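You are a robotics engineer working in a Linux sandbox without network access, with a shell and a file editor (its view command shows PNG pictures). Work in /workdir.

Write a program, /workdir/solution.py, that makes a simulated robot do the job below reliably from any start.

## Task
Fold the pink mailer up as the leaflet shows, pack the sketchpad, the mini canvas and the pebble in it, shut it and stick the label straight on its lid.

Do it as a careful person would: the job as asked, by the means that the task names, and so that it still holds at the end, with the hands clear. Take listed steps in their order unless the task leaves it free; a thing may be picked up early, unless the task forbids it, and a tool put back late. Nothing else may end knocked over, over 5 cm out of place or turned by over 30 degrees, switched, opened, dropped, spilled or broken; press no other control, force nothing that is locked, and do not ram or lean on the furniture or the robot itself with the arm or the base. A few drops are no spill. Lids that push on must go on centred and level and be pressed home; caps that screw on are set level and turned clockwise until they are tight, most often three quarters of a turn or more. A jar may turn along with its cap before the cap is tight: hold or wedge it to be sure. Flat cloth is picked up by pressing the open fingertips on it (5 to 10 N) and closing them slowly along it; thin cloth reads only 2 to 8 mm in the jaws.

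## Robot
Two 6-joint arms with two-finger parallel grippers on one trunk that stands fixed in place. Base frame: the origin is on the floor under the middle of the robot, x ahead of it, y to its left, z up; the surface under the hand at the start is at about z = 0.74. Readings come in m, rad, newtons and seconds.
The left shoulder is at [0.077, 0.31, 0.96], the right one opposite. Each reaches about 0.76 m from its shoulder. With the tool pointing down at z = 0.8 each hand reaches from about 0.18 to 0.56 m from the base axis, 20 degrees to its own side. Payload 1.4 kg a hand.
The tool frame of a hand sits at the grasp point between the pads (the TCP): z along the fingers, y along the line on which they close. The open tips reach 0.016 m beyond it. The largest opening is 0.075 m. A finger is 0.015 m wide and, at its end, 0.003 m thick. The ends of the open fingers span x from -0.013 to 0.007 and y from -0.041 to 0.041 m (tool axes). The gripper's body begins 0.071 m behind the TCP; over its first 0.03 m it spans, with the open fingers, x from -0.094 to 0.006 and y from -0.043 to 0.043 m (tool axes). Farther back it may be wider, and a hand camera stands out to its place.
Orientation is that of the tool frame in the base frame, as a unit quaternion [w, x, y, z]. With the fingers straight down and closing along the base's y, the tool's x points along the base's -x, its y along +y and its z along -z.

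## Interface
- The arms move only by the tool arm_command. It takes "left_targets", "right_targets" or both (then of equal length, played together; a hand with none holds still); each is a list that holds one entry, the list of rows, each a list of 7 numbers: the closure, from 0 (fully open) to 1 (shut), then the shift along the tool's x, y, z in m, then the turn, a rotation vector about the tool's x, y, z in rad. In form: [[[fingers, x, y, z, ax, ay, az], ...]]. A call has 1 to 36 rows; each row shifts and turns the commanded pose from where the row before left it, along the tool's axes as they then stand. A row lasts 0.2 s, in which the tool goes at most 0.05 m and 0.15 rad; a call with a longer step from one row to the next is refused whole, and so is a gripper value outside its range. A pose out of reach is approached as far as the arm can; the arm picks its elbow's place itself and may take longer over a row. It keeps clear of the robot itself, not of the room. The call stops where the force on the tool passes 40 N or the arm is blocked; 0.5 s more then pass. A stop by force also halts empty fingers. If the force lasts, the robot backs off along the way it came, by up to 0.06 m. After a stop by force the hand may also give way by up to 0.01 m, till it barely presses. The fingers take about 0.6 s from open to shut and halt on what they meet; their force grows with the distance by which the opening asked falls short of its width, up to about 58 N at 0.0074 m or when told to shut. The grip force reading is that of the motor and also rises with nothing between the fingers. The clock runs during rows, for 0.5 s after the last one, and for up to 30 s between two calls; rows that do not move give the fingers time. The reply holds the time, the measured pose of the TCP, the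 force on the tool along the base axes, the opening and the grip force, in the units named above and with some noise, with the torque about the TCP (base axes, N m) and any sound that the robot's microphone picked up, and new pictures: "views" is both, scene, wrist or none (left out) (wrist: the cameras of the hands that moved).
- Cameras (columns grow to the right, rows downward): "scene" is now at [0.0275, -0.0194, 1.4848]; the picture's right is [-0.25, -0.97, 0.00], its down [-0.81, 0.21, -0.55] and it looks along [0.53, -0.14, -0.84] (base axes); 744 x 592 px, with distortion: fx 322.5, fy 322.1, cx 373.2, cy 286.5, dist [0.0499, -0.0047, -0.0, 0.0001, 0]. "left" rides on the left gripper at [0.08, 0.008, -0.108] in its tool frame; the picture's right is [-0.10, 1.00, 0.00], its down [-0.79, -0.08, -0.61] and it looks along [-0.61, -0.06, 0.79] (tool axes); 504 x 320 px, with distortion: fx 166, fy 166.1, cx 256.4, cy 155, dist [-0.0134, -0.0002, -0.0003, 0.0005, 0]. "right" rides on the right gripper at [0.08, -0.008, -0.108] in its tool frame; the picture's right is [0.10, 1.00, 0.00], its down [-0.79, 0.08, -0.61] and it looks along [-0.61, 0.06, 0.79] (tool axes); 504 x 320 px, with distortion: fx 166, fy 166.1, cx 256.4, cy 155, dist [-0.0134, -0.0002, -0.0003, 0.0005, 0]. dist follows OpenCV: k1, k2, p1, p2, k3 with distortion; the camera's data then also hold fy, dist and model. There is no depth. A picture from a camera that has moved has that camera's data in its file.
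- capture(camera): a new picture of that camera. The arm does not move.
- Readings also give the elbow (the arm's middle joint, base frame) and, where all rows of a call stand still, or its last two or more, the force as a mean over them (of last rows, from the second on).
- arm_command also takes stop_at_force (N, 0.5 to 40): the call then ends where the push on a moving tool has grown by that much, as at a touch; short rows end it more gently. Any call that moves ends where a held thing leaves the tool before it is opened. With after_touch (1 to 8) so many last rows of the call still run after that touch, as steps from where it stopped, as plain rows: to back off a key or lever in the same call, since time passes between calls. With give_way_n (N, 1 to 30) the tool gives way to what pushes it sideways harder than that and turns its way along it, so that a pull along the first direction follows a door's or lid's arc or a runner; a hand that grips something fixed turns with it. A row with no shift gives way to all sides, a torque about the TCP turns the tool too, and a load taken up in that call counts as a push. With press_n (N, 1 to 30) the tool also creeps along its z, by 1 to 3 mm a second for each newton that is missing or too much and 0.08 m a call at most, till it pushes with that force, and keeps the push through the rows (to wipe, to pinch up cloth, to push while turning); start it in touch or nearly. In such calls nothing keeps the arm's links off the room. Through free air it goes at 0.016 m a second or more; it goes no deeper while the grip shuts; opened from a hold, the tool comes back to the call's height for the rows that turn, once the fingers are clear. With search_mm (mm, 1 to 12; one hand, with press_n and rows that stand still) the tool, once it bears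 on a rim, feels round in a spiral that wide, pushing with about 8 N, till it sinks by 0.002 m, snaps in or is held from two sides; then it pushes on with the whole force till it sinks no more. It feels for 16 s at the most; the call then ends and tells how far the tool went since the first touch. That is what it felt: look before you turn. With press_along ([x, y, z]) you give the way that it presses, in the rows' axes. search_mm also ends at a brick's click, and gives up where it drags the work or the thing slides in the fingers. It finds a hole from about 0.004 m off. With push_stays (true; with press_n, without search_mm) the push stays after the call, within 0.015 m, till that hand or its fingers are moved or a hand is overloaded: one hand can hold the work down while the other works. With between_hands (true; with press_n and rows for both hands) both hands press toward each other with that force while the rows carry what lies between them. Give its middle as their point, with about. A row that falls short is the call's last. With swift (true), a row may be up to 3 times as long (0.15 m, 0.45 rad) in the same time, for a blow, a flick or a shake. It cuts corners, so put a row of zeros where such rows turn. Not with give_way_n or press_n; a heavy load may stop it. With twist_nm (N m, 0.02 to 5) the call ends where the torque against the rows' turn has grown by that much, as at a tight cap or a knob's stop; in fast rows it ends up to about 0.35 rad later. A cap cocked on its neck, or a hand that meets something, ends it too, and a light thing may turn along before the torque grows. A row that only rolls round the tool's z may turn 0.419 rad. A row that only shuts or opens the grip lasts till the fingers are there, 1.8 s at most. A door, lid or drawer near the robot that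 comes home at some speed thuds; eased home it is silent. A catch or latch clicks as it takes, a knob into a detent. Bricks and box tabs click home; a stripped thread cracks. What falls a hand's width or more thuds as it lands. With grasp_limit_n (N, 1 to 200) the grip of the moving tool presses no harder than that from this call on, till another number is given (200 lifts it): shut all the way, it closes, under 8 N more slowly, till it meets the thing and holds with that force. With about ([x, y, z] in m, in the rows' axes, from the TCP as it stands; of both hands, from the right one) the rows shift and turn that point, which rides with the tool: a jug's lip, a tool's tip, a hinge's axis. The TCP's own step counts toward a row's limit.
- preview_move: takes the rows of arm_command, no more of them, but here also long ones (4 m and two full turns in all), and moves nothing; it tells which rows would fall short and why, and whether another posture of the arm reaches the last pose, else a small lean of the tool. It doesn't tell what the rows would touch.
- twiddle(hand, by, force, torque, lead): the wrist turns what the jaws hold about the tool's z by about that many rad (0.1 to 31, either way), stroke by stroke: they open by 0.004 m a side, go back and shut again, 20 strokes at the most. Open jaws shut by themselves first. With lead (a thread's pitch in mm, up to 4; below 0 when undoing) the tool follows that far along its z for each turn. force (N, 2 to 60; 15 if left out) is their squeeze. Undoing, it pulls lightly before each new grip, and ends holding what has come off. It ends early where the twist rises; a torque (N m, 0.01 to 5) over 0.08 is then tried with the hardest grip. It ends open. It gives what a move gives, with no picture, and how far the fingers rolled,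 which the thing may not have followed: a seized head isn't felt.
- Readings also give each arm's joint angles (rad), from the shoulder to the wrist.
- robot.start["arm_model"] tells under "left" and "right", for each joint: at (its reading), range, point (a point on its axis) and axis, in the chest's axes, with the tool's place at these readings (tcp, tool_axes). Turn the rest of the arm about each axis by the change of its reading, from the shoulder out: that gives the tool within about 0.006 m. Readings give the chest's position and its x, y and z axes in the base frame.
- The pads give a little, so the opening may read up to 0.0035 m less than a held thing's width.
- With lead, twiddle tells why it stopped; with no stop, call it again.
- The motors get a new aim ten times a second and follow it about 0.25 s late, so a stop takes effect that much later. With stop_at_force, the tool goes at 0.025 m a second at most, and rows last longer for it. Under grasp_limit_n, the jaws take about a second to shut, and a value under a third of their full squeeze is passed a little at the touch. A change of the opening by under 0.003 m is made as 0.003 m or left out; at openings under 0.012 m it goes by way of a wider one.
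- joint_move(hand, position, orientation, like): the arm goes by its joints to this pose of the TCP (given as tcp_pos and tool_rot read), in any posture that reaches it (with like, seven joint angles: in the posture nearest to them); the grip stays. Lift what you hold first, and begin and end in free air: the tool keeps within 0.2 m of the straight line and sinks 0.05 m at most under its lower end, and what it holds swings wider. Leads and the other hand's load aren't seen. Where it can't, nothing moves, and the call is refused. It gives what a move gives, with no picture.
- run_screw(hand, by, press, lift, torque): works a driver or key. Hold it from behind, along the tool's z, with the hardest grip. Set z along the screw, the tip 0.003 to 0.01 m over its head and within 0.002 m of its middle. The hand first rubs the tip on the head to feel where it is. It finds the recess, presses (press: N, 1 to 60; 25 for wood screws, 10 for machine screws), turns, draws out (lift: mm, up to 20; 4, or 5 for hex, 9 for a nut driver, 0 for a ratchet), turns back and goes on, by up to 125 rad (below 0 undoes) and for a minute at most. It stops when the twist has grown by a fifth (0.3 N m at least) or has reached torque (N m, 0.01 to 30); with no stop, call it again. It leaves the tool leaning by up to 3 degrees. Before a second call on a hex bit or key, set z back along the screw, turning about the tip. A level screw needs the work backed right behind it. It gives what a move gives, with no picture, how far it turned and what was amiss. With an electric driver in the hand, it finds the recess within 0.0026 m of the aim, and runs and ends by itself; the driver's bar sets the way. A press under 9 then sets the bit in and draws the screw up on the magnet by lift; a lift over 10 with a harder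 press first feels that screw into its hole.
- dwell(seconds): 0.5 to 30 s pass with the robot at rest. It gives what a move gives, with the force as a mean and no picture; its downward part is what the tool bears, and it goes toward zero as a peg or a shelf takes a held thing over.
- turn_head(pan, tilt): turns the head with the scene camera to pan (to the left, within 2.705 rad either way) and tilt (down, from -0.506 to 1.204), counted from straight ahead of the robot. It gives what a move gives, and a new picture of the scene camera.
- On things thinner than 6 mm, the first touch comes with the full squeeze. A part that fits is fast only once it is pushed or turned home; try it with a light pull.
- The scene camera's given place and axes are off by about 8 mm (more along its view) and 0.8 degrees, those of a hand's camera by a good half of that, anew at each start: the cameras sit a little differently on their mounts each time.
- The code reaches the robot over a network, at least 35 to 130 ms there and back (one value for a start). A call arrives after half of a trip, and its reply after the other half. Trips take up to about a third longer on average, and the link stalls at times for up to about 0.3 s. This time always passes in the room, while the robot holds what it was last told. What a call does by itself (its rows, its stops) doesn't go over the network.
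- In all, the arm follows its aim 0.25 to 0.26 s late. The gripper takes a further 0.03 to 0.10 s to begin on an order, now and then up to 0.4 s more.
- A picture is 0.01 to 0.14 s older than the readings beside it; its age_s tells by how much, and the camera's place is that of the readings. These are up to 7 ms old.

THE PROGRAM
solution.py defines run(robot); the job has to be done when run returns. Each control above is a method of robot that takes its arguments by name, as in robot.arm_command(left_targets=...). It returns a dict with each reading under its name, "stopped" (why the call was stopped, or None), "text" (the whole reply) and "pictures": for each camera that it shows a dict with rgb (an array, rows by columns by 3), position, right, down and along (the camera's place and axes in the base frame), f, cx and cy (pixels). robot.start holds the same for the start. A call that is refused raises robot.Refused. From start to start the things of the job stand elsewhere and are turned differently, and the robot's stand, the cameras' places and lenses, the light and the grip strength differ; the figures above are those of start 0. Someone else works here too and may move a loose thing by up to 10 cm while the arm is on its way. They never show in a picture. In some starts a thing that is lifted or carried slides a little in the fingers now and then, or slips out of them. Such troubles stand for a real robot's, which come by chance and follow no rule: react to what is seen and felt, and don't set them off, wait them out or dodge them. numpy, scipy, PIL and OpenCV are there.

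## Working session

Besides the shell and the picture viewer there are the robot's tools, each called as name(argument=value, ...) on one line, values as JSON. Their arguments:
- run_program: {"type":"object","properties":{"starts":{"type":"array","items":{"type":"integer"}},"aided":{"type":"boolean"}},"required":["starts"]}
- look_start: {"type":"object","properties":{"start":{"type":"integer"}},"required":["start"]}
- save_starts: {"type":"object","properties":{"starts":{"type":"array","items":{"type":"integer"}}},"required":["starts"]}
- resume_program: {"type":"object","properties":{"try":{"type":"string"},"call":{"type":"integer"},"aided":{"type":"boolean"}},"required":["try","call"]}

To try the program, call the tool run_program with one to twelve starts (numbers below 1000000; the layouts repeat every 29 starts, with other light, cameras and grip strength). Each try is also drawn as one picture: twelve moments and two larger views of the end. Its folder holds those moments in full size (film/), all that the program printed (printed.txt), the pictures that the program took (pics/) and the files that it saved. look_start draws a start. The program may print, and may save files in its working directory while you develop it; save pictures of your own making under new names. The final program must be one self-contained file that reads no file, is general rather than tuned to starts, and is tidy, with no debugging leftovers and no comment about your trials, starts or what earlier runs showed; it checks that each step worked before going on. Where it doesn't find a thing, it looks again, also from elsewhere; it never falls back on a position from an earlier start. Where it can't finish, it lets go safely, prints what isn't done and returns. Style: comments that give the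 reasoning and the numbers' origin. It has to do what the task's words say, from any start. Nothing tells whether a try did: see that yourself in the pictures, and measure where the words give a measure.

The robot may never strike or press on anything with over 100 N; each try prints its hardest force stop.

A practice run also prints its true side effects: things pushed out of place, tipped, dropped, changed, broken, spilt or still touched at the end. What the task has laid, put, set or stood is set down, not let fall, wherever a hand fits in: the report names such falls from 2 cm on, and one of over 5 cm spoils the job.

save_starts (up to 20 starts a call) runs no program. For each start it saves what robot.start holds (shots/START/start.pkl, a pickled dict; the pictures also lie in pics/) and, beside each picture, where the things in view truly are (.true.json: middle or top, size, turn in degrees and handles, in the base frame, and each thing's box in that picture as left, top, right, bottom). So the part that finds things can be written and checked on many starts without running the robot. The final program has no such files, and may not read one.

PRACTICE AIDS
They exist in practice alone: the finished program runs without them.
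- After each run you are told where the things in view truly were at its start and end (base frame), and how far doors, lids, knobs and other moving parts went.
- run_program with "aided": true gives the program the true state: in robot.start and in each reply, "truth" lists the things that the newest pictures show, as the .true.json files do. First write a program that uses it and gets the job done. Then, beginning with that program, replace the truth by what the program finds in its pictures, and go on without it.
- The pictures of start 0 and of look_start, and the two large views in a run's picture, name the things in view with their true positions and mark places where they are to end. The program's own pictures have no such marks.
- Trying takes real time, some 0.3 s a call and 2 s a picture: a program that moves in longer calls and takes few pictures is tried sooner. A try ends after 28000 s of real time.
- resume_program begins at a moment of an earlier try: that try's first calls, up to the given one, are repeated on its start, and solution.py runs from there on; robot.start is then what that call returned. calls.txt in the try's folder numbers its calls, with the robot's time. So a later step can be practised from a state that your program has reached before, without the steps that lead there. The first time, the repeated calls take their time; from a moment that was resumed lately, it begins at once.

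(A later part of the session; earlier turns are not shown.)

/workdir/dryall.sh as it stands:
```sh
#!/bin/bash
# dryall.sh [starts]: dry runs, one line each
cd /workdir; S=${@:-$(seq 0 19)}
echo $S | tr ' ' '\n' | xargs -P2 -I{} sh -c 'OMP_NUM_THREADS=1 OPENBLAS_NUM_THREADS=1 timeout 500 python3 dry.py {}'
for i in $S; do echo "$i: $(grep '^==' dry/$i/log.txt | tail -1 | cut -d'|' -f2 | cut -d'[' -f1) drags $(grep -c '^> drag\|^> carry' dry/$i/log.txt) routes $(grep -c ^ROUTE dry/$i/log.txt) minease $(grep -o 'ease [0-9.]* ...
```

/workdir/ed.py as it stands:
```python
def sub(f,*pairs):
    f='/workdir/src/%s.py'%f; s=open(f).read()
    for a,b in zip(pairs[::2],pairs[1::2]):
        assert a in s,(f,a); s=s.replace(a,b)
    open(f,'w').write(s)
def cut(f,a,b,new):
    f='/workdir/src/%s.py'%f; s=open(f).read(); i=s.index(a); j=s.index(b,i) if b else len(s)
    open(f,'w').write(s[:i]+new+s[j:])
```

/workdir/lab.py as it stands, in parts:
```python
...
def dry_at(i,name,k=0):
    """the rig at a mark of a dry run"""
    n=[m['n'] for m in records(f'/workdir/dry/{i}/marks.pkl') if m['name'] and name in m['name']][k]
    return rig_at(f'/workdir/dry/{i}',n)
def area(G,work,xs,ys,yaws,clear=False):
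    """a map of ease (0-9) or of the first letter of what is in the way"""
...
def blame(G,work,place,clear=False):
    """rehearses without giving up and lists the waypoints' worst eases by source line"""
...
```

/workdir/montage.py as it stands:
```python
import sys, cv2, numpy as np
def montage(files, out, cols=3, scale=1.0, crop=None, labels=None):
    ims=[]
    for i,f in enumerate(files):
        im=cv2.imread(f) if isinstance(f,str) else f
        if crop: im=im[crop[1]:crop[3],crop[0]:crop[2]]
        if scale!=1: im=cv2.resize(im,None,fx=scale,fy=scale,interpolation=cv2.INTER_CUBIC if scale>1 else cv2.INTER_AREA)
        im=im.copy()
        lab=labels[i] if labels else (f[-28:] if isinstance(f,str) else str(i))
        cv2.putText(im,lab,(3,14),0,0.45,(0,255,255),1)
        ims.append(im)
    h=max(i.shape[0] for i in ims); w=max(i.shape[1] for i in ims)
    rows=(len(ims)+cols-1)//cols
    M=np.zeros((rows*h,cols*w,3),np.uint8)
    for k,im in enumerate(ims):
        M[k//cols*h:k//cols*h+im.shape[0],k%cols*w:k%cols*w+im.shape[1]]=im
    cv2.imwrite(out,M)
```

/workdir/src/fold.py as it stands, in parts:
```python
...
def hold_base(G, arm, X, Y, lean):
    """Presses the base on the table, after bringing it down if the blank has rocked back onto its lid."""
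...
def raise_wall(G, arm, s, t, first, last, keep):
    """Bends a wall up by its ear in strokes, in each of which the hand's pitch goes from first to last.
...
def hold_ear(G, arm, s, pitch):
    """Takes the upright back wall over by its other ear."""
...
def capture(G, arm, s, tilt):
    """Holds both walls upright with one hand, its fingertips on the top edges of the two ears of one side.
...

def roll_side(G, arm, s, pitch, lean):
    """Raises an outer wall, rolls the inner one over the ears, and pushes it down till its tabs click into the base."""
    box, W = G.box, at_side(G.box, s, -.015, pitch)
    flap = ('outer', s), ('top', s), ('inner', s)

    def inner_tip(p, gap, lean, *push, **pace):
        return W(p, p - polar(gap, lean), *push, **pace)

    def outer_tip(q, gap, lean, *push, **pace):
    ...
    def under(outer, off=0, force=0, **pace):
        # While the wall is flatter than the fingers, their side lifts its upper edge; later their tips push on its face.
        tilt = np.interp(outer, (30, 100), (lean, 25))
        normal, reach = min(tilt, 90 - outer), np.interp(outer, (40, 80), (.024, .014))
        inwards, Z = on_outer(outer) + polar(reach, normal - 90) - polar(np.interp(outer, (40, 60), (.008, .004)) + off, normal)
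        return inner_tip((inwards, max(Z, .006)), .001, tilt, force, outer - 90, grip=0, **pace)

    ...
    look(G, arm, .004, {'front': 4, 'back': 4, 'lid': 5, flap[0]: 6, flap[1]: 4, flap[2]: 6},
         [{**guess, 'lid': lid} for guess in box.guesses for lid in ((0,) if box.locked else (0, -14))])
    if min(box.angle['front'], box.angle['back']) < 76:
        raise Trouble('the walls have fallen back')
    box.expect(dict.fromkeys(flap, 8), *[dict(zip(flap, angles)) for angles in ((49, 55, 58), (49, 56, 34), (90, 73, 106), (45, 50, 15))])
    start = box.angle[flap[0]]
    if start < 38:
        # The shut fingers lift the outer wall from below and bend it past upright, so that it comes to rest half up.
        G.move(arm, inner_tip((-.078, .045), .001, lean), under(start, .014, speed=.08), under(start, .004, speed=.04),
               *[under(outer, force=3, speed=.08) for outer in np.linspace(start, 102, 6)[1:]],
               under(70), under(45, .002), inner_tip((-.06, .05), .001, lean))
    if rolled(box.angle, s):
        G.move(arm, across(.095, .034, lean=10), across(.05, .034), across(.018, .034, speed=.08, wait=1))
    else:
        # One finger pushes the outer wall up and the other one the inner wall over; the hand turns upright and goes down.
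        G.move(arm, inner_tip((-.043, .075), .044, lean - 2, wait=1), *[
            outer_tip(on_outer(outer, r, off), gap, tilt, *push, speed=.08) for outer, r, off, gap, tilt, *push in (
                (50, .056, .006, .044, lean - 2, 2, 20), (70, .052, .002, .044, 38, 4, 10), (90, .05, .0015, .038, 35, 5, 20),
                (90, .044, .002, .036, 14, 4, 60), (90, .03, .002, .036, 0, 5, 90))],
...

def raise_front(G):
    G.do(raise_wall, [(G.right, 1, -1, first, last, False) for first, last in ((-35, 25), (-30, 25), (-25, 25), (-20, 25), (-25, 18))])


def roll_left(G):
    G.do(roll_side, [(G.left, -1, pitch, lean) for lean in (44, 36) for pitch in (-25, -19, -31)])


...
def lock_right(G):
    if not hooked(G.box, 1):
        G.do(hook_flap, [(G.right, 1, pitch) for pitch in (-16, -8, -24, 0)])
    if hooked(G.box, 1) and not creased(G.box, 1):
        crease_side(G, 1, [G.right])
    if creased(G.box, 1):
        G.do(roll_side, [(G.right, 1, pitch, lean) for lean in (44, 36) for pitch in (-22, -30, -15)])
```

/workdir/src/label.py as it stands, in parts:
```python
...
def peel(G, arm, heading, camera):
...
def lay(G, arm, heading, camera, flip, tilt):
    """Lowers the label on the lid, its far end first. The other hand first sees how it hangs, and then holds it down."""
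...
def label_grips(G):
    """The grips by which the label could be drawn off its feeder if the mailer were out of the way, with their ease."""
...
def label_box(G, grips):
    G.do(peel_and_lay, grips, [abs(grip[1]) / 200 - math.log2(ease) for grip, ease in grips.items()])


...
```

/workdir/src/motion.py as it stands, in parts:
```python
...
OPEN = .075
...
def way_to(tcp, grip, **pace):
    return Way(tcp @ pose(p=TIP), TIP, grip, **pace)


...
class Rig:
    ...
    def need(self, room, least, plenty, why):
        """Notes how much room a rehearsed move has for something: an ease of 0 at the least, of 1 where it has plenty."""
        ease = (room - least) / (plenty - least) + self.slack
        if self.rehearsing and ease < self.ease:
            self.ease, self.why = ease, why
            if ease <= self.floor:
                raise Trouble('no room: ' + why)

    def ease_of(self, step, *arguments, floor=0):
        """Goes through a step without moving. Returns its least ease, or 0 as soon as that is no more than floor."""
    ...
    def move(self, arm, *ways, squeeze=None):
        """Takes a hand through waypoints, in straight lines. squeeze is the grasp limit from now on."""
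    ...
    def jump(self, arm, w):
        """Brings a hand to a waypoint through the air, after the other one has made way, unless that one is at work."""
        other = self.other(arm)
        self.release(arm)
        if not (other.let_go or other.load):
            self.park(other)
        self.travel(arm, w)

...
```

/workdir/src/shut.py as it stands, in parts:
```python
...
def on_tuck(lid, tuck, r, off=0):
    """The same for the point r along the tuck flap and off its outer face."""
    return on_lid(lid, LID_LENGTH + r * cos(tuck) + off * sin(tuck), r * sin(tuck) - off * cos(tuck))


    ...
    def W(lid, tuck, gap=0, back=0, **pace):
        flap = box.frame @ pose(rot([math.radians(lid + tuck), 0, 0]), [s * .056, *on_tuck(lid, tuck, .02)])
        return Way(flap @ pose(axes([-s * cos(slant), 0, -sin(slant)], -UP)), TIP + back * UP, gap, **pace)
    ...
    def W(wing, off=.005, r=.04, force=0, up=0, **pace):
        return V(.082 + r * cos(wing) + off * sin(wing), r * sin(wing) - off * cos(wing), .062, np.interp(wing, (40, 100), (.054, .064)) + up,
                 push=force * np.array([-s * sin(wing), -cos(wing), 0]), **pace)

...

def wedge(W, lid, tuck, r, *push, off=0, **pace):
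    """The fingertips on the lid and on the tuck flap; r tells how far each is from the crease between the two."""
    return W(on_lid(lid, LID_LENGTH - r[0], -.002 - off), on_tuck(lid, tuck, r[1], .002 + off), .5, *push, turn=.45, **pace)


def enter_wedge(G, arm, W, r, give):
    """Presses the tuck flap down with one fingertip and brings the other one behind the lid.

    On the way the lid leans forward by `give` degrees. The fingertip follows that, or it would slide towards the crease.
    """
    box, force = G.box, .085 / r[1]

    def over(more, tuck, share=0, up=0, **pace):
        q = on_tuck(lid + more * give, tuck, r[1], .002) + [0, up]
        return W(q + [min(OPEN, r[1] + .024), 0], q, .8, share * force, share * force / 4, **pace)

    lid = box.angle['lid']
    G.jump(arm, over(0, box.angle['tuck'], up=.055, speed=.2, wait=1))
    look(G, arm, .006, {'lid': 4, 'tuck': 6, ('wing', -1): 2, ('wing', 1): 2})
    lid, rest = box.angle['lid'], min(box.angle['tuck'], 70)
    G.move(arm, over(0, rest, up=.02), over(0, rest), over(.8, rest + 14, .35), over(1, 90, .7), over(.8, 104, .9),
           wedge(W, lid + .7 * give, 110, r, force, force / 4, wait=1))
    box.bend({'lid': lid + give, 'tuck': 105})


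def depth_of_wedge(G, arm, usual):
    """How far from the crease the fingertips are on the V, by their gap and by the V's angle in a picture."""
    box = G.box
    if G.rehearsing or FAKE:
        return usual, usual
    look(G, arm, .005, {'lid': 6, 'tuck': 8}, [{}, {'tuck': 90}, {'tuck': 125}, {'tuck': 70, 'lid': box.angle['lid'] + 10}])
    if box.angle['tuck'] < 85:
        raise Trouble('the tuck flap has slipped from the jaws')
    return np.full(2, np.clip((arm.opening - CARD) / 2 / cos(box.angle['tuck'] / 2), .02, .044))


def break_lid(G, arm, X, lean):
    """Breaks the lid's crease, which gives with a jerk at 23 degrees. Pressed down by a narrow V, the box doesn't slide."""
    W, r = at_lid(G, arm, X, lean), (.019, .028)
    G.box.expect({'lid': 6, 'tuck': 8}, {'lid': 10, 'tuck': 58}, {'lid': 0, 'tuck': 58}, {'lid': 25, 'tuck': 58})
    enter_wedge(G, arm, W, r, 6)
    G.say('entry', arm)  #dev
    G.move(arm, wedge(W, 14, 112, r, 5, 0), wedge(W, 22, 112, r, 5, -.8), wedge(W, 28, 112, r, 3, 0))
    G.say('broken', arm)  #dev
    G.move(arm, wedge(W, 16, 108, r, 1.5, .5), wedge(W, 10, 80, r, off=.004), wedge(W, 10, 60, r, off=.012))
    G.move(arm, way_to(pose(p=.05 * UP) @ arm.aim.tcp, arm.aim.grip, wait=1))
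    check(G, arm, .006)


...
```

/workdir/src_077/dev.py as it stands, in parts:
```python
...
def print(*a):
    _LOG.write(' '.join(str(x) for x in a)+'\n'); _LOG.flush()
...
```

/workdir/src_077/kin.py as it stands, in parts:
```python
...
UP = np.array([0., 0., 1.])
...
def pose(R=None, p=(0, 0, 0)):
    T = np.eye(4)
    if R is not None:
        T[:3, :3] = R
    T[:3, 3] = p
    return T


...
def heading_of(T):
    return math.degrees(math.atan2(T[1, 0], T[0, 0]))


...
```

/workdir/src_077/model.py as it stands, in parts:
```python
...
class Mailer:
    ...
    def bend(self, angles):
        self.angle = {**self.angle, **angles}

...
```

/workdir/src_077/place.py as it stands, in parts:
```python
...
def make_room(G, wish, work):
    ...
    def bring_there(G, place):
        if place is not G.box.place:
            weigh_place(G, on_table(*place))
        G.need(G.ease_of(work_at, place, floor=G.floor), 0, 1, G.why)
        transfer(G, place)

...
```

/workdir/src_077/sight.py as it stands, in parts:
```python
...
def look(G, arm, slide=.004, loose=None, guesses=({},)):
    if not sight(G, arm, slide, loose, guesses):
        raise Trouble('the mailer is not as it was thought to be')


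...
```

```bash
cd /workdir && cat > e.py <<'EOF'
from ed import *
cut('shut','def enter_wedge(','def depth_of_wedge(','''def over_tuck(W, lid, tuck, r, force=0, up=0, **pace):
    """One fingertip on the tuck flap, and the other one level with it behind the lid."""
    q = on_tuck(lid, tuck, r[1], .002) + [0, up]
    return W(q + [min(OPEN, r[1] + .024), 0], q, .8, force, force / 4, **pace)


def enter_wedge(G, arm, W, r, give):
    """Presses the tuck flap down with one fingertip and brings the other one behind the lid.

    On the way the lid leans forward by `give` degrees. The fingertip follows that, or it would slide towards the crease.
    """
    box, force = G.box, .085 / r[1]
    G.jump(arm, over_tuck(W, box.angle['lid'], box.angle['tuck'], r, up=.055, speed=.2, wait=1))
    look(G, arm, .006, {'lid': 4, 'tuck': 6, ('wing', -1): 2, ('wing', 1): 2})
    lid, rest = box.angle['lid'], min(box.angle['tuck'], 70)
    G.move(arm, over_tuck(W, lid, rest, r, up=.02),
           *[over_tuck(W, lid + more * give, tuck, r, share * force)
             for more, tuck, share in ((0, rest, 0), (.8, rest + 14, .35), (1, 90, .7), (.8, 104, .9))],
           wedge(W, lid + .7 * give, 110, r, force, force / 4, wait=1))
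    box.bend({'lid': lid + give, 'tuck': 105})


''')
sub('shut','''    G.move(arm, wedge(W, 16, 108, r, 1.5, .5), wedge(W, 10, 80, r, off=.004), wedge(W, 10, 60, r, off=.012))
    G.move(arm, way_to(pose(p=.05 * UP) @ arm.aim.tcp, arm.aim.grip, wait=1))
''','''    G.move(arm, wedge(W, 16, 108, r, 1.5, .5), over_tuck(W, 16, 85, r), over_tuck(W, 16, 55, r), over_tuck(W, 16, 55, r, up=.055, wait=1))
''','''def wedge(W, lid, tuck, r, *push, off=0, **pace):''','''def wedge(W, lid, tuck, r, *push, **pace):''',
'''-.002 - off), on_tuck(lid, tuck, r[1], .002 + off), .5''','''-.002), on_tuck(lid, tuck, r[1], .002), .5''',
"{'lid': 10, 'tuck': 58}, {'lid': 0, 'tuck': 58}, {'lid': 25, 'tuck': 58}","{'lid': 15, 'tuck': 56}, {'lid': 0, 'tuck': 56}, {'lid': 28, 'tuck': 56}")
sub('fold','def roll_side(G, arm, s, pitch, lean):','def roll_side(G, arm, s, pitch, lean, low_lean):',
'''(30, 100), (lean, 25))''','''(30, 100), (low_lean, 25))''',
'''np.interp(outer, (40, 80), (.024, .014))''','''np.interp(outer, (40, 80), (low_lean / 1800, .014))''',
'''inner_tip((-.078, .045), .001, lean), under(start, .014''','''inner_tip((-.078, .045), .001, low_lean), under(start, .014''',
'''inner_tip((-.06, .05), .001, lean))''','''inner_tip((-.06, .05), .001, low_lean))''',
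'''[(G.left, -1, pitch, lean) for lean in (44, 36) for pitch in (-25, -19, -31)]''','''[(G.left, -1, pitch, *leans) for leans in ROLL_LEANS for pitch in (-25, -19, -31)]''',
'''[(G.right, 1, pitch, lean) for lean in (44, 36) for pitch in (-22, -30, -15)]''','''[(G.right, 1, pitch, *leans) for leans in ROLL_LEANS for pitch in (-22, -30, -15)]''',
'''def raise_front(G):''','''ROLL_LEANS = (44, 44), (36, 36), (36, 21)   # the last is for where the feeder stands close beside the flap


def raise_front(G):''')
EOF
python3 e.py && ./mk.py && python3 - <<'EOF'
from lab import *
import lab
lab.FAKE=True
G=dry_at(4,'locking the left')
area(G,lock_left,(.38,.39,.4,.41,.42),np.arange(-.27,-.1,.015),range(-139,-105,6))
G=dry_at(5,'shutting')
area(G,shut_box,(.33,.37,.41,.45),np.arange(-.26,.06,.04),range(-134,-50,12),True)
EOF
```

```text
built 2663
yaw x=0.38       x=0.39       x=0.40       x=0.41       x=0.42       y -0.27 -0.10499999999999987
-139 eeeeeeeeeecc eeeeeeeeeeee rrrrrrrroooc rrrrrrrrrrco rrrrrrrrrrrc
-133 eeeeeeeeeccc eeeeeeeeeeec rroooooooocc rrrooooooccc rrrrrooooocc
-127 eeeeeeeeecee eeeeeeeeceec r00ooooooocc rrooooooocco rrroooooocoo
-121 eeeeeeeeecec mm000ooooccc rm00oooooccc rm0oooooccco rr0ooooooooc
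-115 eeeeeeeeeccc mmmmooooooco rmmmoooooccc rjjmooooccoc rrrrrjoooocc
-109 mmmmmmmooccc jmmmmmmooocc rrjjmmmooccc rrrrrrrrrrcr rrrrrrrrrccc
yaw x=0.33   x=0.37   x=0.41   x=0.45   y -0.26 0.020000000000000018
-134 99999987 99999998 99999999 99999999
-122 99999998 99999998 99999999 99999999
-110 34689998 99999999 99999998 r7999972
 -98 r0245676 39999999 r1799994 rrrrrrrr
 -86 03113456 rr269999 rrrrrr16 rrrrrrrr
 -74 rr068678 rrr09999 rrrrr599 rrrrrrr4
 -62 rr234677 rrr68999 rrrr7999 rrrrr299
```

```bash
cd /workdir && python3 - <<'EOF'
from lab import *
import lab
lab.FAKE=True
G=dry_at(4,'locking the left'); l,r=G.arms
print(G.box.angle['outer',-1], {k:(c.min(0),c.max(0)) for k,c in G.desk.clouds.items() if k in('label','board')})
def lock(*o,hp=-43):
    def f(G):
        hold_base(G,l,-.015,-.025,(-12,-33)); raise_wall(G,r,1,1,18,-42,True); hold_ear(G,l,-1,hp); capture(G,r,1,3); roll_side(G,l,-1,*o)
    return f
for p in ((.39,-.18,-121),(.39,-.225,-121)):
    for o in ((-25,36,21),(-19,36,21),(-25,36,12)): blame(G,lock(*o),p)
EOF
cat src/desk.py | sed -n 1,240p
```

```text
20 {'label': (array([0.44, 0.07, 0.82]), array([0.55, 0.16, 0.82])), 'board': (array([ 0.36, -0.01,  0.74]), array([0.75, 0.31, 0.75]))}
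(0.39, -0.18, -121) weigh_place the table's edge 0.03 None; capture the mailer 0.40 r[91 -20 62]; roll_side other things 0.29 l[-173 -15 85]; roll_side other things -0.32 l[-169 -15 6]; roll_side other things 0.30 l[-136 -15 75]; roll_side the other arm 0.44 l[-61 -15 16]
(0.39, -0.18, -121) weigh_place the table's edge 0.03 None; capture the mailer 0.40 r[91 -20 62]; roll_side other things 0.44 l[-173 -15 85]; roll_side other things -0.21 l[-169 -15 6]; roll_side other things 0.44 l[-136 -15 75]; roll_side the other arm 0.50 l[-59 -15 31]; roll_side the other arm 0.35 l[-61 -15 16]
(0.39, -0.18, -121) weigh_place the table's edge 0.03 None; capture the mailer 0.40 r[91 -20 62]; roll_side other things 0.29 l[-173 -15 85]; roll_side other things -0.04 l[-173 -15 12]; roll_side other things 0.30 l[-136 -15 75]; roll_side the other arm 0.44 l[-61 -15 16]
(0.39, -0.225, -121) weigh_place the table's edge 0.03 None; capture the mailer 0.03 r[91 -20 62]; roll_side other things 0.26 l[-169 -15 6]; roll_side the other arm 0.36 l[-61 -15 16]; withdraw the mailer 0.27 r[91 0 62]
(0.39, -0.225, -121) weigh_place the table's edge 0.03 None; capture the mailer 0.03 r[91 -20 62]; roll_side other things 0.26 l[-169 -15 6]; roll_side out of reach -0.14 l[-59 -15 31]; roll_side out of reach -0.14 l[-61 -15 16]; roll_side the other arm 0.43 l[-61 -15 16]; roll_side out of reach -0.08 l[-90 -15 14]; roll_side out of reach -0.09 l[-90 -15 16]; roll_side out of reach -0.09 l[-90 -15 16]; roll_side out of reach -0.14 l[-90 -15 45]; roll_side out of reach -0.14 l[-86 -15 78]; roll_side out of reach -0.14 l[-86 -15 90]; withdraw the mailer 0.27 r[91 0 62]; roll_side out of reach -0.14 l[-98 -15 118]
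(0.39, -0.225, -121) weigh_place the table's edge 0.03 None; capture the mailer 0.03 r[91 -20 62]; roll_side the other arm 0.36 l[-61 -15 16]; withdraw the mailer 0.27 r[91 0 62]


# ---------------------------------------------------------------------------------------------- the table's top

BOARD = .006                     # the grey board under the feeder and the three things
LIGHT, WARM = (0, 1, 0), (1, -.5, -.5)       # measures: weights for the logs of red, green and blue, whose differences don't depend on the light

# Each thing's size, and the contrasts that tell it: (measure, zone, zone with less of it, by about how much). The rim is
# the band inside its outline, the ring the band outside, and the heart its middle, where each of them bears a picture.
Kind = collections.namedtuple('Kind', 'width depth height round contrasts')
KINDS = {'sketchpad': Kind(.052, .073, .016, False, [(WARM, 'ring', 'rim', .3), (WARM, 'heart', 'rim', .55)]),
         'mini canvas': Kind(.05, .05, .016, False, [(LIGHT, 'rim', 'ring', .45), (WARM, 'heart', 'rim', .2), (LIGHT, 'rim', 'heart', .2)]),
         'pebble': Kind(.052, .052, .012, True, [(LIGHT, 'ring', 'rim', .2), (WARM, 'rim', 'ring', .11), (WARM, 'heart', 'rim', .14)]),
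         'label': Kind(.06, .085, 0, False, [(LIGHT, 'rim', 'ring', .65), (LIGHT, 'heart', 'ring', .65)])}
GOODS = ('sketchpad', 'mini canvas', 'pebble')
LABEL_HEIGHT = .081              # on its feeder


def block(width, depth, low, high, centre=(0, 0), step=.012):
    """Points on an upright block's top and sides."""
    outline = rectangle(width, depth) + centre
    sides = [np.c_[around(outline, step), np.full(len(around(outline, step)), z)] for z in np.arange(low, high, 2 * step)]
    return np.vstack([spread_over(outline, step) + high * UP, *sides])


# In the label's frame, whose Y points into the feeder: the feeder's body and the lip over which the label stands out.
FEEDER = np.vstack([block(.12, .11, -.075, -.002, (0, .045)), block(.1, .009, -.004, -.002, (0, -.014))])


class Desk:
    """The table's outline, and what stands on it besides the mailer, as clouds of points to keep clear of."""

    def __init__(self):
        self.outline, self.board, self.things, self.clouds, self.points = None, None, {}, {}, np.zeros((0, 3))

    def heed(self, but=()):
        self.points = np.vstack([np.zeros((0, 3))] + [cloud for name, cloud in self.clouds.items() if name not in but])

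    def put(self, name, cloud):
        self.clouds = {**self.clouds, name: np.reshape(cloud, (-1, 3))}
        self.heed()

    def note(self, name, top):
        """Takes in the pose of a thing's top."""
        kind = KINDS[name]
        self.things = {**self.things, name: top}
        if name == 'label':
            self.put('feeder', apply(top, FEEDER))
        self.put(name, apply(top, block(kind.width, kind.depth, -kind.height, 0, step=.008)))

    def forget(self, name):
        self.things = {key: top for key, top in self.things.items() if key != name}
        self.put(name, [])

    def margin(self, point):
        """How far a point lies within the table's outline."""
        return cv2.pointPolygonTest(self.outline, (float(point[0]), float(point[1])), True)

    def level(self, point):
        on_board = self.board is None or (abs(apply(inv(self.board), point)[:2]) < (.08, .18)).all()
        return TABLE + BOARD * on_board


def zones(kind, turn, cell=.003, band=.007):
    """Kernels that take the mean over each zone of a thing that is turned by so many degrees."""
    grid = square_grid(math.hypot(kind.width, kind.depth) / 2 + 2 * band, cell)
    radius, (x, y) = np.linalg.norm(grid, axis=2), np.moveaxis(abs(grid @ spin(turn)[:2, :2]), 2, 0)
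    depth = kind.width / 2 - radius if kind.round else np.minimum(kind.width / 2 - x, kind.depth / 2 - y)
    masks = {'rim': band / 2 - abs(depth - band / 2), 'ring': band / 2 - abs(depth + band / 2), 'heart': .017 - radius}
    masks = {zone: np.clip(mask / cell + .5, 0, 1).astype(np.float32) for zone, mask in masks.items()}
    return {zone: mask / mask.sum() for zone, mask in masks.items()}


def match(view, kind, frame, reach, turn):
    """The pose in the frame's XY plane, within that reach and turn of the frame, where a thing's contrasts are strongest.

    Also returns the weakest of them there, as a share of its usual size.
    """
    grid, uv = view.chart(frame, reach + .07, .003)
    logs = np.log(view.sample(view.rgb, uv) + 10)
    allowed = (np.linalg.norm(grid, axis=2) <= reach) & view.holds(uv)
    best = -np.inf, frame, 0
    for angle in [0] if kind.round else np.arange(-turn, turn + 1, 7.5):
        kernel = zones(kind, angle)
        shares = np.array([cv2.filter2D(logs @ np.float32(measure), -1, kernel[more] - kernel[less]) / usual
                           for measure, more, less, usual in kind.contrasts])
        score = np.where(allowed, shares.min(axis=0) + .3 * shares[0], -np.inf)
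        at = np.unravel_index(score.argmax(), score.shape)
        if score[at] > best[0]:
            best = score[at], frame @ pose(spin(angle), [*grid[at], 0]), shares.min(axis=0)[at]
    return best[1:]


def refine(view, kind, top, rise=1e-6, tilt=1e-6):
    """Lays the outline of a thing's top on its edges. Its known size also tells its height and tilt, within those spreads."""
    outline = [polar(kind.width / 2, a) for a in range(0, 360, 10)] if kind.round else rectangle(kind.width, kind.depth)
    corners = np.pad(around(np.array(outline), .003), ((0, 0), (0, 1)))
    along = np.roll(corners, -1, axis=0) - corners
    place = corners + along / 2
    # Where a side of the thing shows, the edge of its top is no border against what lies around.
    keep = (cross(along.T, UP).T * (apply(inv(top), view.pose[:3, 3]) - place)).sum(axis=1) * kind.height <= 0
    place, along = place[keep], along[keep]

    def image(change, step=0):
        return view.pixels(apply(inv(view.pose) @ top @ nudge(change), place + step))

    measure, more, *_ = kind.contrasts[0]
    picture, still = view.rgb @ np.float32(measure) * (1 if more == 'rim' else -1), np.zeros(6)
    change, _ = snap(view, picture, image, -normals(image(still, along) - image(still)),
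                     np.array([.01, .01, rise, tilt, tilt, 1e-6 if kind.round else .15]), (5, 4, 3, 2, 2))
    return top @ nudge(change)


def find(view, name, frame, reach, turn=90, **spreads):
    """The pose of a thing's top, within that reach and turn of the frame and about in its plane; None if it isn't there."""
    top, share = match(view, KINDS[name], frame, reach, turn)
    top = refine(view, KINDS[name], top, **spreads)
    trace_find(view, name, top, share)  #dev
    return top if share > .45 else None


def table_chart(view, cell=.005):
    """The grid over all of the table that is within the arms' reach, and where its points show in the picture."""
    middle = np.array([.5, -.1])
    grid, uv = view.chart(pose(p=[*middle, TABLE]), .8, cell)
    return grid + middle, uv


def shadow(view, angle, frame, cell):
    """The mailer's silhouette as the camera sees it against the table: polygons of points, in cells from its origin."""
    eye = view.pose[:3, 3]
    for T, outline in zip(frame @ panel_poses(angle.values()), OUTLINES):
        P = outline @ T[:3, :2].T + T[:3, 3]
        yield ((eye + (P - eye) * ((TABLE - eye[2]) / (P[:, 2:] - eye[2])) - frame[:3, 3])[:, :2] / cell)


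def locate(G, view, turn):
    """Searches the whole table for the mailer, in each of the shapes that it may have and turned by up to so many degrees.

    Returns the guesses at its shape, the likeliest first.
    """
    grid, uv = table_chart(view)
    box, hue, results = G.box, view.sample(view.hue, uv), []
    evidence = (np.where(hue > PINK, 1, np.where(hue < GREEN, -1, -.3)) * view.holds(uv)).astype(np.float32)
    for (k, guess), heading in itertools.product(enumerate(box.guesses), box.place[2] + np.arange(-turn, turn + 1, 4)):
        kernel = np.zeros((129, 129), np.float32)
        for polygon in shadow(view, {**box.angle, **guess}, on_table(*box.place[:2], heading), .005):
            cv2.fillPoly(kernel, [np.round(16 * (polygon + 64)).astype(np.int32)], 1, shift=4)
        # The card has to fill its silhouette, and also end there. A smaller shape loses by the pink that it leaves out.
        score = cv2.filter2D(evidence, -1, 2 * kernel - cv2.dilate(kernel, np.ones((7, 7))), borderType=cv2.BORDER_CONSTANT)
        at = np.unravel_index(score.argmax(), score.shape)
        results.append((score[at], *grid[at], heading, k))
    results.sort(reverse=True)
    box.place = np.array(results[0][1:4])
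    G.doubt[30:, 30:] += np.diag([.015, .015, 4]) ** 2
    return [box.guesses[k] for k in dict.fromkeys(result[4] for result in results)]


def chart_table(G, view):
    """Takes the table's outline from its green, and all else within that outline for something to keep clear of."""
    grid, uv = table_chart(view)
    rgb, hue = view.sample(view.rgb, uv), view.sample(view.hue, uv)
    logs = np.log(rgb + 10)
    tint = logs[..., (0, 2)] - logs[..., 1:2]
    greenish = (hue < GREEN) & (tint[..., 0] < 0) & view.holds(uv)
    green = greenish & (np.linalg.norm(tint - np.median(tint[greenish], axis=0), axis=2) < .17)

    def opened(mask, size):
        return cv2.morphologyEx(mask.astype(np.uint8), cv2.MORPH_OPEN, np.ones((size, size), np.uint8)) > 0

    def grown(mask, size):
        return cv2.dilate(mask.astype(np.uint8), np.ones((size, size), np.uint8)) > 0

    hull = cv2.convexHull(np.argwhere(opened(green, 5))[:, ::-1].astype(np.int32))[:, 0]
    G.desk.outline = grid[hull[:, 1], hull[:, 0]].astype(np.float32)
    table, card = np.zeros((2, *green.shape), np.uint8)
    cv2.fillConvexPoly(table, hull, 1)
    for polygon in shadow(view, G.box.angle, G.box.frame, .005):
        cv2.fillPoly(card, [np.round(polygon + (G.box.place[:2] - grid[0, 0]) / .005).astype(np.int32)], 1)
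    taken = opened(~green & ~grown(card, 7) & ~grown(table == 0, 7), 3)
    # The leaflet is the one large, pale thing, and it stands tall. Cloth and the like lie no higher than 5 cm.
    pale = rgb[..., 0] > 1.45 * np.median(rgb[green][:, 0])
    leaflet = taken & grown(opened(grown(pale & taken, 11), 27), 5) & (grid[..., 0] > G.desk.outline[:, 0].min() + .35)
    board = taken & ~leaflet & (np.linalg.norm(grid - G.desk.board[:2, 3], axis=2) < .32)
    sparse = np.zeros_like(green)
    sparse[::3, ::3] = True
    for name, mask, heights in [('leaflet', leaflet, np.arange(0, .3, .04)), ('board', board, [BOARD]),
                                ('clutter', taken & ~leaflet & ~board, [0, .05])]:
        rim = mask & grown(~mask, 7) & sparse & (grid[..., 0] < .8)
        G.desk.put(name, [(*p, TABLE + z) for p in grid[rim] for z in heights])
    trace_chart(G, rgb, grid)  #dev


def find_on_table(G, view, name):
    """Searches the whole table for a thing; the label is told from its mirror image by the goods, which lie before it."""
    height = LABEL_HEIGHT if name == 'label' else BOARD + KINDS[name].height
    near, reach = (G.desk.board[:2, 3], .36) if G.desk.board is not None else ((.48, .08), .45)
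    top = find(view, name, pose(p=[*near, TABLE + height]), reach)
    if top is not None and name == 'label':
        if apply(inv(top), np.median([G.desk.things[n][:3, 3] for n in GOODS], axis=0))[1] > 0:
            top = top @ pose(spin(180))
    if top is not None:
        G.desk.note(name, top)
    return top is not None


def overview(G, arm, x, y, lean):
    G.jump(arm, way(pose(p=[x, y, TABLE]), [0, 0, .19], (-1, 0, 0), (0, lean), wait=1))
    sight(G, arm, .001)


def find_mailer(G, turn):
    """Finds the mailer with the head camera, the arms aside; if it doesn't show, the head looks elsewhere."""
    for arm in G.arms:
        G.park(arm)
    if FAKE: return fake_survey(G)  #dev
    for towards in (G.box.place, (.45, -.35), (.45, .05), (.3, -.15)):
        picture = take_picture(G, None, towards)
        if sight(G, None, .001, G.box.loose, locate(G, picture[0], turn)[:6], picture):
            return
    raise Trouble('the mailer is not to be seen')


def survey(G):
    """Finds the mailer, shows it to both hands, which ties their cameras to the head's, and charts the table."""
    find_mailer(G, 180)
    x, y, _ = G.box.place
    for arm in G.arms:
        G.do(overview, [(arm, x - dx, y - arm.s * dy, lean * -arm.s) for dy in (.05, .15, .25, .35) for dx in (0, .06)
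                        for lean in (0, 25)])
    G.park(G.right)
    if FAKE: return  #dev
    for towards in ((.5, -.05), (.45, .2), (.35, 0)):
        view, *_ = take_picture(G, None, towards)
        if all(find_on_table(G, view, name) for name in KINDS):
            G.desk.board = G.desk.things['label'] @ pose(p=[0, -.069, 0])
            return chart_table(G, view)
    raise Trouble('the label and the three things are not all to be seen')
```

```bash
cd /workdir && cat > e.py <<'EOF'
from ed import *
sub('fold','(36, 21)   #','(36, 16)   #')
sub('place','G.need(G.ease_of(work_at, place, floor=G.floor), 0, 1, G.why)','G.need(G.ease_of(work_at, place, floor=G.floor) - G.slack, 0, 1, G.why)')
EOF
python3 e.py && ./mk.py && ./dryall.sh 4 15 16 3 6 18 2>&1 | cut -c1-220; for i in 4 15 16; do grep 'SLACK\|ease 0.[01]\|peel\|> lay\|ROUTE' dry/$i/log.txt | cut -c1-120; done
```

```text
built 2663
4:  call 288 t 769 real 54  drags 6 routes 1 minease 0.04 other things  | done;
15:  call 277 t 781 real 141  drags 8 routes 2 minease 0.22 out of reach  | done;
16:  call 277 t 763 real 77  drags 7 routes 1 minease 0.34 out of reach  | done;
3:  call 286 t 752 real 89  drags 9 routes 2 minease 0.06 the lid  | laying the label: no room to peel and lay: the mailer;not done: stuck at laying the label;
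6:  call 270 t 747 real 40  drags 3 routes 2 minease 0.42 other things  | done;
18:  call 269 t 740 real 49  drags 5 routes 1 minease 0.22 out of reach  | done;
> bring_there (0.4 -0.21 -121) ease 0.16 the table's edge 
> roll_side L -1 -25 36 16 ease 0.04 other things 
ROUTE right 146 -12 mm 3
> bring 0 20 ((6.12e-17 1 0 0.43) (-1 6.12e-17 0 0.24) (0 0 1 0.756) (0 0 0 1)) ease -0.14 out of reach SLACK
> peel_and_lay L 90 -1 ease 0.43 out of reach 
> lay L 90 -1 180 27 ease 0.61 out of reach 
ROUTE right 141 -11 mm 3
> hold_there -35 (0.395 -0.11 -90) ease -0.07 a joint ends SLACK
ROUTE left 229 -11 mm 3
> bring_there (0.35 -0.11 -69) ease -0.06 the card meets things SLACK
> carry R 1 -30 (0.35 -0.11 -69) ease -0.06 the card meets things SLACK
> peel_and_lay R 30 1 ease -0.04 out of reach SLACK
> lay R 30 1 0 35 ease -0.04 out of reach SLACK
ROUTE right 145 -11 mm 3
> hold_there -28 (0.44 -0.18 -80) ease -0.19 the trunk SLACK
> peel_and_lay L 90 -1 ease 0.34 out of reach 
> lay L 90 -1 180 20 
```

```bash
cd /workdir && awk '/== packing/{p=1} p' dry/3/log.txt | grep -v '^ \.' | cut -c1-110 | head -36; python3 - <<'EOF'
from lab import *
import lab
lab.FAKE=True
for i in (15,3):
    G=dry_at(i,'shutting'); grips=label_grips(G); print(i,{(k[0].side[0],*k[1:]):round(float(v),2) for k,v in grips.items()})
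    area(G,lambda G:(G.box.bend({'lid':90,'tuck':90}),label_box(G,grips)),(.35,.39,.43,.47),np.arange(-.32,.0,.04),range(-170,-30,20))
EOF
```

```text
== packing the sketchpad | call 171 t 479 real 37 [415 -148 -89]
> bring_there (0.385 -0.11 -125) ease 1.00 other things 
> carry L -1 -22 (0.385 -0.11 -125) ease 1.00 other things 
> lie_there ((-0.5 0.866 0 0.43) (-0.866 -0.5 0 0.27) (0 0 1 0.756) (0 0 0 1)) ease 0.84 the table's edge 
> bring 25 35 ((-0.5 0.866 0 0.43) (-0.866 -0.5 0 0.27) (0 0 1 0.756) (0 0 0 1)) ease 0.93 other things 
== packing the sketchpad | call 187 t 516 real 38 [385 -105 -125]
> pack L sketchpad 0 30 
== packing the mini canvas | call 198 t 534 real 38 [385 -105 -125]
> pack L mini canvas 90 35 
== packing the pebble | call 209 t 553 real 38 [385 -105 -125]
> pack L pebble 80 17 
== folding the tuck flap | call 220 t 576 real 39 [385 -105 -125]
> hold_there -28 (0.44 -0.18 -80) ease 0.20 other things 
> fold_tuck L -1 0 115 ease 0.79 other things 
> from_there 45 0.04 
== folding the wings | call 233 t 615 real 42 [439 -186 -80]
> hold_there -28 (0.395 -0.08 -90) ease 0.92 the card meets things 
> fold_wing L -1 40 12 
ROUTE left 236 -19 mm 4
== folding the wings | call 240 t 639 real 48 [388 -78 -91]
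> hold_there -35 (0.385 -0.1 -103) 
> fold_wing R 1 40 12 
== shutting the lid | call 250 t 669 real 49 [385 -97 -103]
> bring_there (0.33 -0.11 -96) ease 0.06 the lid 
> carry L -1 -38 (0.385 -0.11 -99.5) 
> carry L -1 -38 (0.382 -0.11 -97.5) 
> carry L -1 -38 (0.379 -0.11 -96.5) 
> break_lid R 0 25 
> shut_lid R 0 25 
== laying the label | call 278 t 725 real 89 [377 -107 -96]
laying the label: no room to peel and lay: the mailer
== looking round | call 278 t 725 real 89 [377 -107 -96]
> overview R 0.327 -0.227 -20 
== laying the label | call 280 t 732 real 89 [377 -107 -96]
laying the label: no room to peel and lay: the mailer
== looking round | call 280 t 732 real 89 [377 -107 -96]
15 {('r', -15, 1): 0.77, ('r', 0, -1): 0.63, ('r', 0, 1): 0.79, ('r', 15, -1): 0.56, ('r', 15, 1): 0.77, ('r', 30, 1): 0.46}
yaw x=0.35   x=0.39   x=0.43   x=0.47   y -0.32 -0.04000000000000015
-170 jjjjcccc rjjjjccc rrrrrccc rrrrrccc
-150 jjjjcccc rrrccccc rrrrrccc rrrrrmmc
-130 jjjjcccc rrrccccc rrrccccc rrrrrccc
-110 jjjrcrcc rrrrcccm rrrcrccm rrrcrmmc
 -90 jjjrcrcc rrrccccc rrrccccc rrrccccc
 -70 jjjjcccc jjjrcccc rrrccccc rrrccccc
 -50 jjjjcccc jjjccccc jjjccccc jrrccccc
3 {('r', -105, 1): 0.22, ('r', -90, -1): 0.17, ('r', -90, 1): 0.43, ('r', -75, 1): 0.58}
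yaw x=0.35   x=0.39   x=0.43   x=0.47   y -0.32 -0.04000000000000015
-170 jjjjrmmm jjjrrmmm rrrrrrmm rrrrrrmc
-150 jjjjjmmc jjrrrmmc jjrrrrmc jjrrrrmm
-130 jjjjmmmm jjjjjmmc jjjjjrmc jjjjjjrc
-110 jjjjmmmc jjjjmmmc jjjjjjmc jjjjjjjc
 -90 jjjjjmmc jjjjjmmc jjjjjmmc jjjjjjjc
 -70 jjjjmmmc jjjjjmmc jjjjjmmc rrjjjmjc
 -50 jjjjmmmc rjjjmmmc rrrrrmmm rrrrrrmc
```

```bash
cd /workdir && python3 - <<'EOF'
from lab import *
import lab
lab.FAKE=True
G=dry_at(15,'shutting'); G.box.bend({'lid':90,'tuck':90})
for p in ((.39,-.22,-60),(.39,-.22,-90)):
  for g in ((30,1,0,35),(15,-1,0,35)): blame(G,lambda G:lay(G,G.right,*g),p)
G=dry_at(3,'shutting'); G.box.bend({'lid':90,'tuck':90}); print(G.desk.things['label'][:3,3],heading_of(G.desk.things['label']))
for g in ((90,-1),(75,-1),(105,-1),(90,1),(120,-1)): blame(G,lambda G:peel(G,G.left,*g),(.4,-.2,-90))
EOF
```

```text
(0.39, -0.22, -60) weigh_place the card meets things 0.45 None; lay out of reach -0.14 l[55 0 176]; lay out of reach -0.14 l[28 12 106]; lay out of reach -0.14 l[28 12 70]
(0.39, -0.22, -60) weigh_place the card meets things 0.45 None; lay a joint ends -1.92 r[25 -31 131]; lay out of reach -0.14 l[55 0 176]; lay a joint ends -1.92 r[25 -31 96]; lay out of reach -0.14 l[28 12 106]; lay a joint ends -6.09 r[43 -98 125]; lay the trunk -0.25 r[35 -69 78]; lay out of reach -0.14 l[28 12 70]
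(0.39, -0.22, -90) weigh_place the card meets things 0.42 None; lay out of reach -0.14 l[55 0 176]; lay out of reach -0.14 l[28 12 106]; lay the trunk 0.30 r[49 -65 78]; lay out of reach -0.14 l[28 12 70]
(0.39, -0.22, -90) weigh_place the card meets things 0.42 None; lay a joint ends -0.01 r[25 -30 131]; lay out of reach -0.14 l[55 0 176]; lay a joint ends -0.65 r[25 -30 74]; lay the other arm -0.16 r[25 -30 96]; lay the trunk -0.34 r[25 -30 74]; lay out of reach -0.14 l[28 12 106]; lay the other arm -1.32 l[28 12 66]; lay a joint ends -1.95 r[35 -69 78]; lay the trunk -0.98 r[35 -69 78]; lay out of reach -0.14 l[28 12 70]
[0.36 0.13 0.82] 83.0
(0.4, -0.2, -90) peel a joint ends -0.36 l[-378 2 141]; peel the wrist is singular 0.35 l[-343 -2 81]; peel other things 0.42 l[-343 -2 81]; peel the wrist is singular 0.28 l[-335 67 101]; peel a joint ends -0.27 l[-335 67 151]
(0.4, -0.2, -90) peel a joint ends -5.01 l[-375 11 141]; peel out of reach 0.44 l[-375 11 84]; peel a joint ends -4.23 l[-375 11 84]; peel a joint ends -2.55 l[-342 -2 81]; peel a joint ends -6.49 l[-334 67 151]; peel out of reach -0.14 l[-334 67 101]
(0.4, -0.2, -90) peel the wrist is singular 0.08 l[-377 -7 141]; peel the wrist is singular 0.08 l[-377 -7 84]; peel other things 0.42 l[-377 -7 84]; peel the wrist is singular 0.15 l[-342 -2 81]; peel other things 0.22 l[-342 -2 81]; peel the wrist is singular 0.16 l[-341 12 87]
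(0.4, -0.2, -90) peel a joint ends -2.04 l[-378 2 141]; peel a joint ends -2.04 l[-378 2 84]; peel other things 0.50 l[-378 2 84]; peel a joint ends -3.90 l[-343 -2 81]; peel other things 0.17 l[-343 -2 81]; peel a joint ends -4.70 l[-335 67 101]; peel the wrist is singular 0.37 l[-335 67 101]; peel other things 0.40 l[-341 12 87]
(0.4, -0.2, -90) peel other things 0.32 l[-373 -16 84]; peel other things 0.08 l[-341 -3 81]; peel other things 0.39 l[-339 12 87]
```

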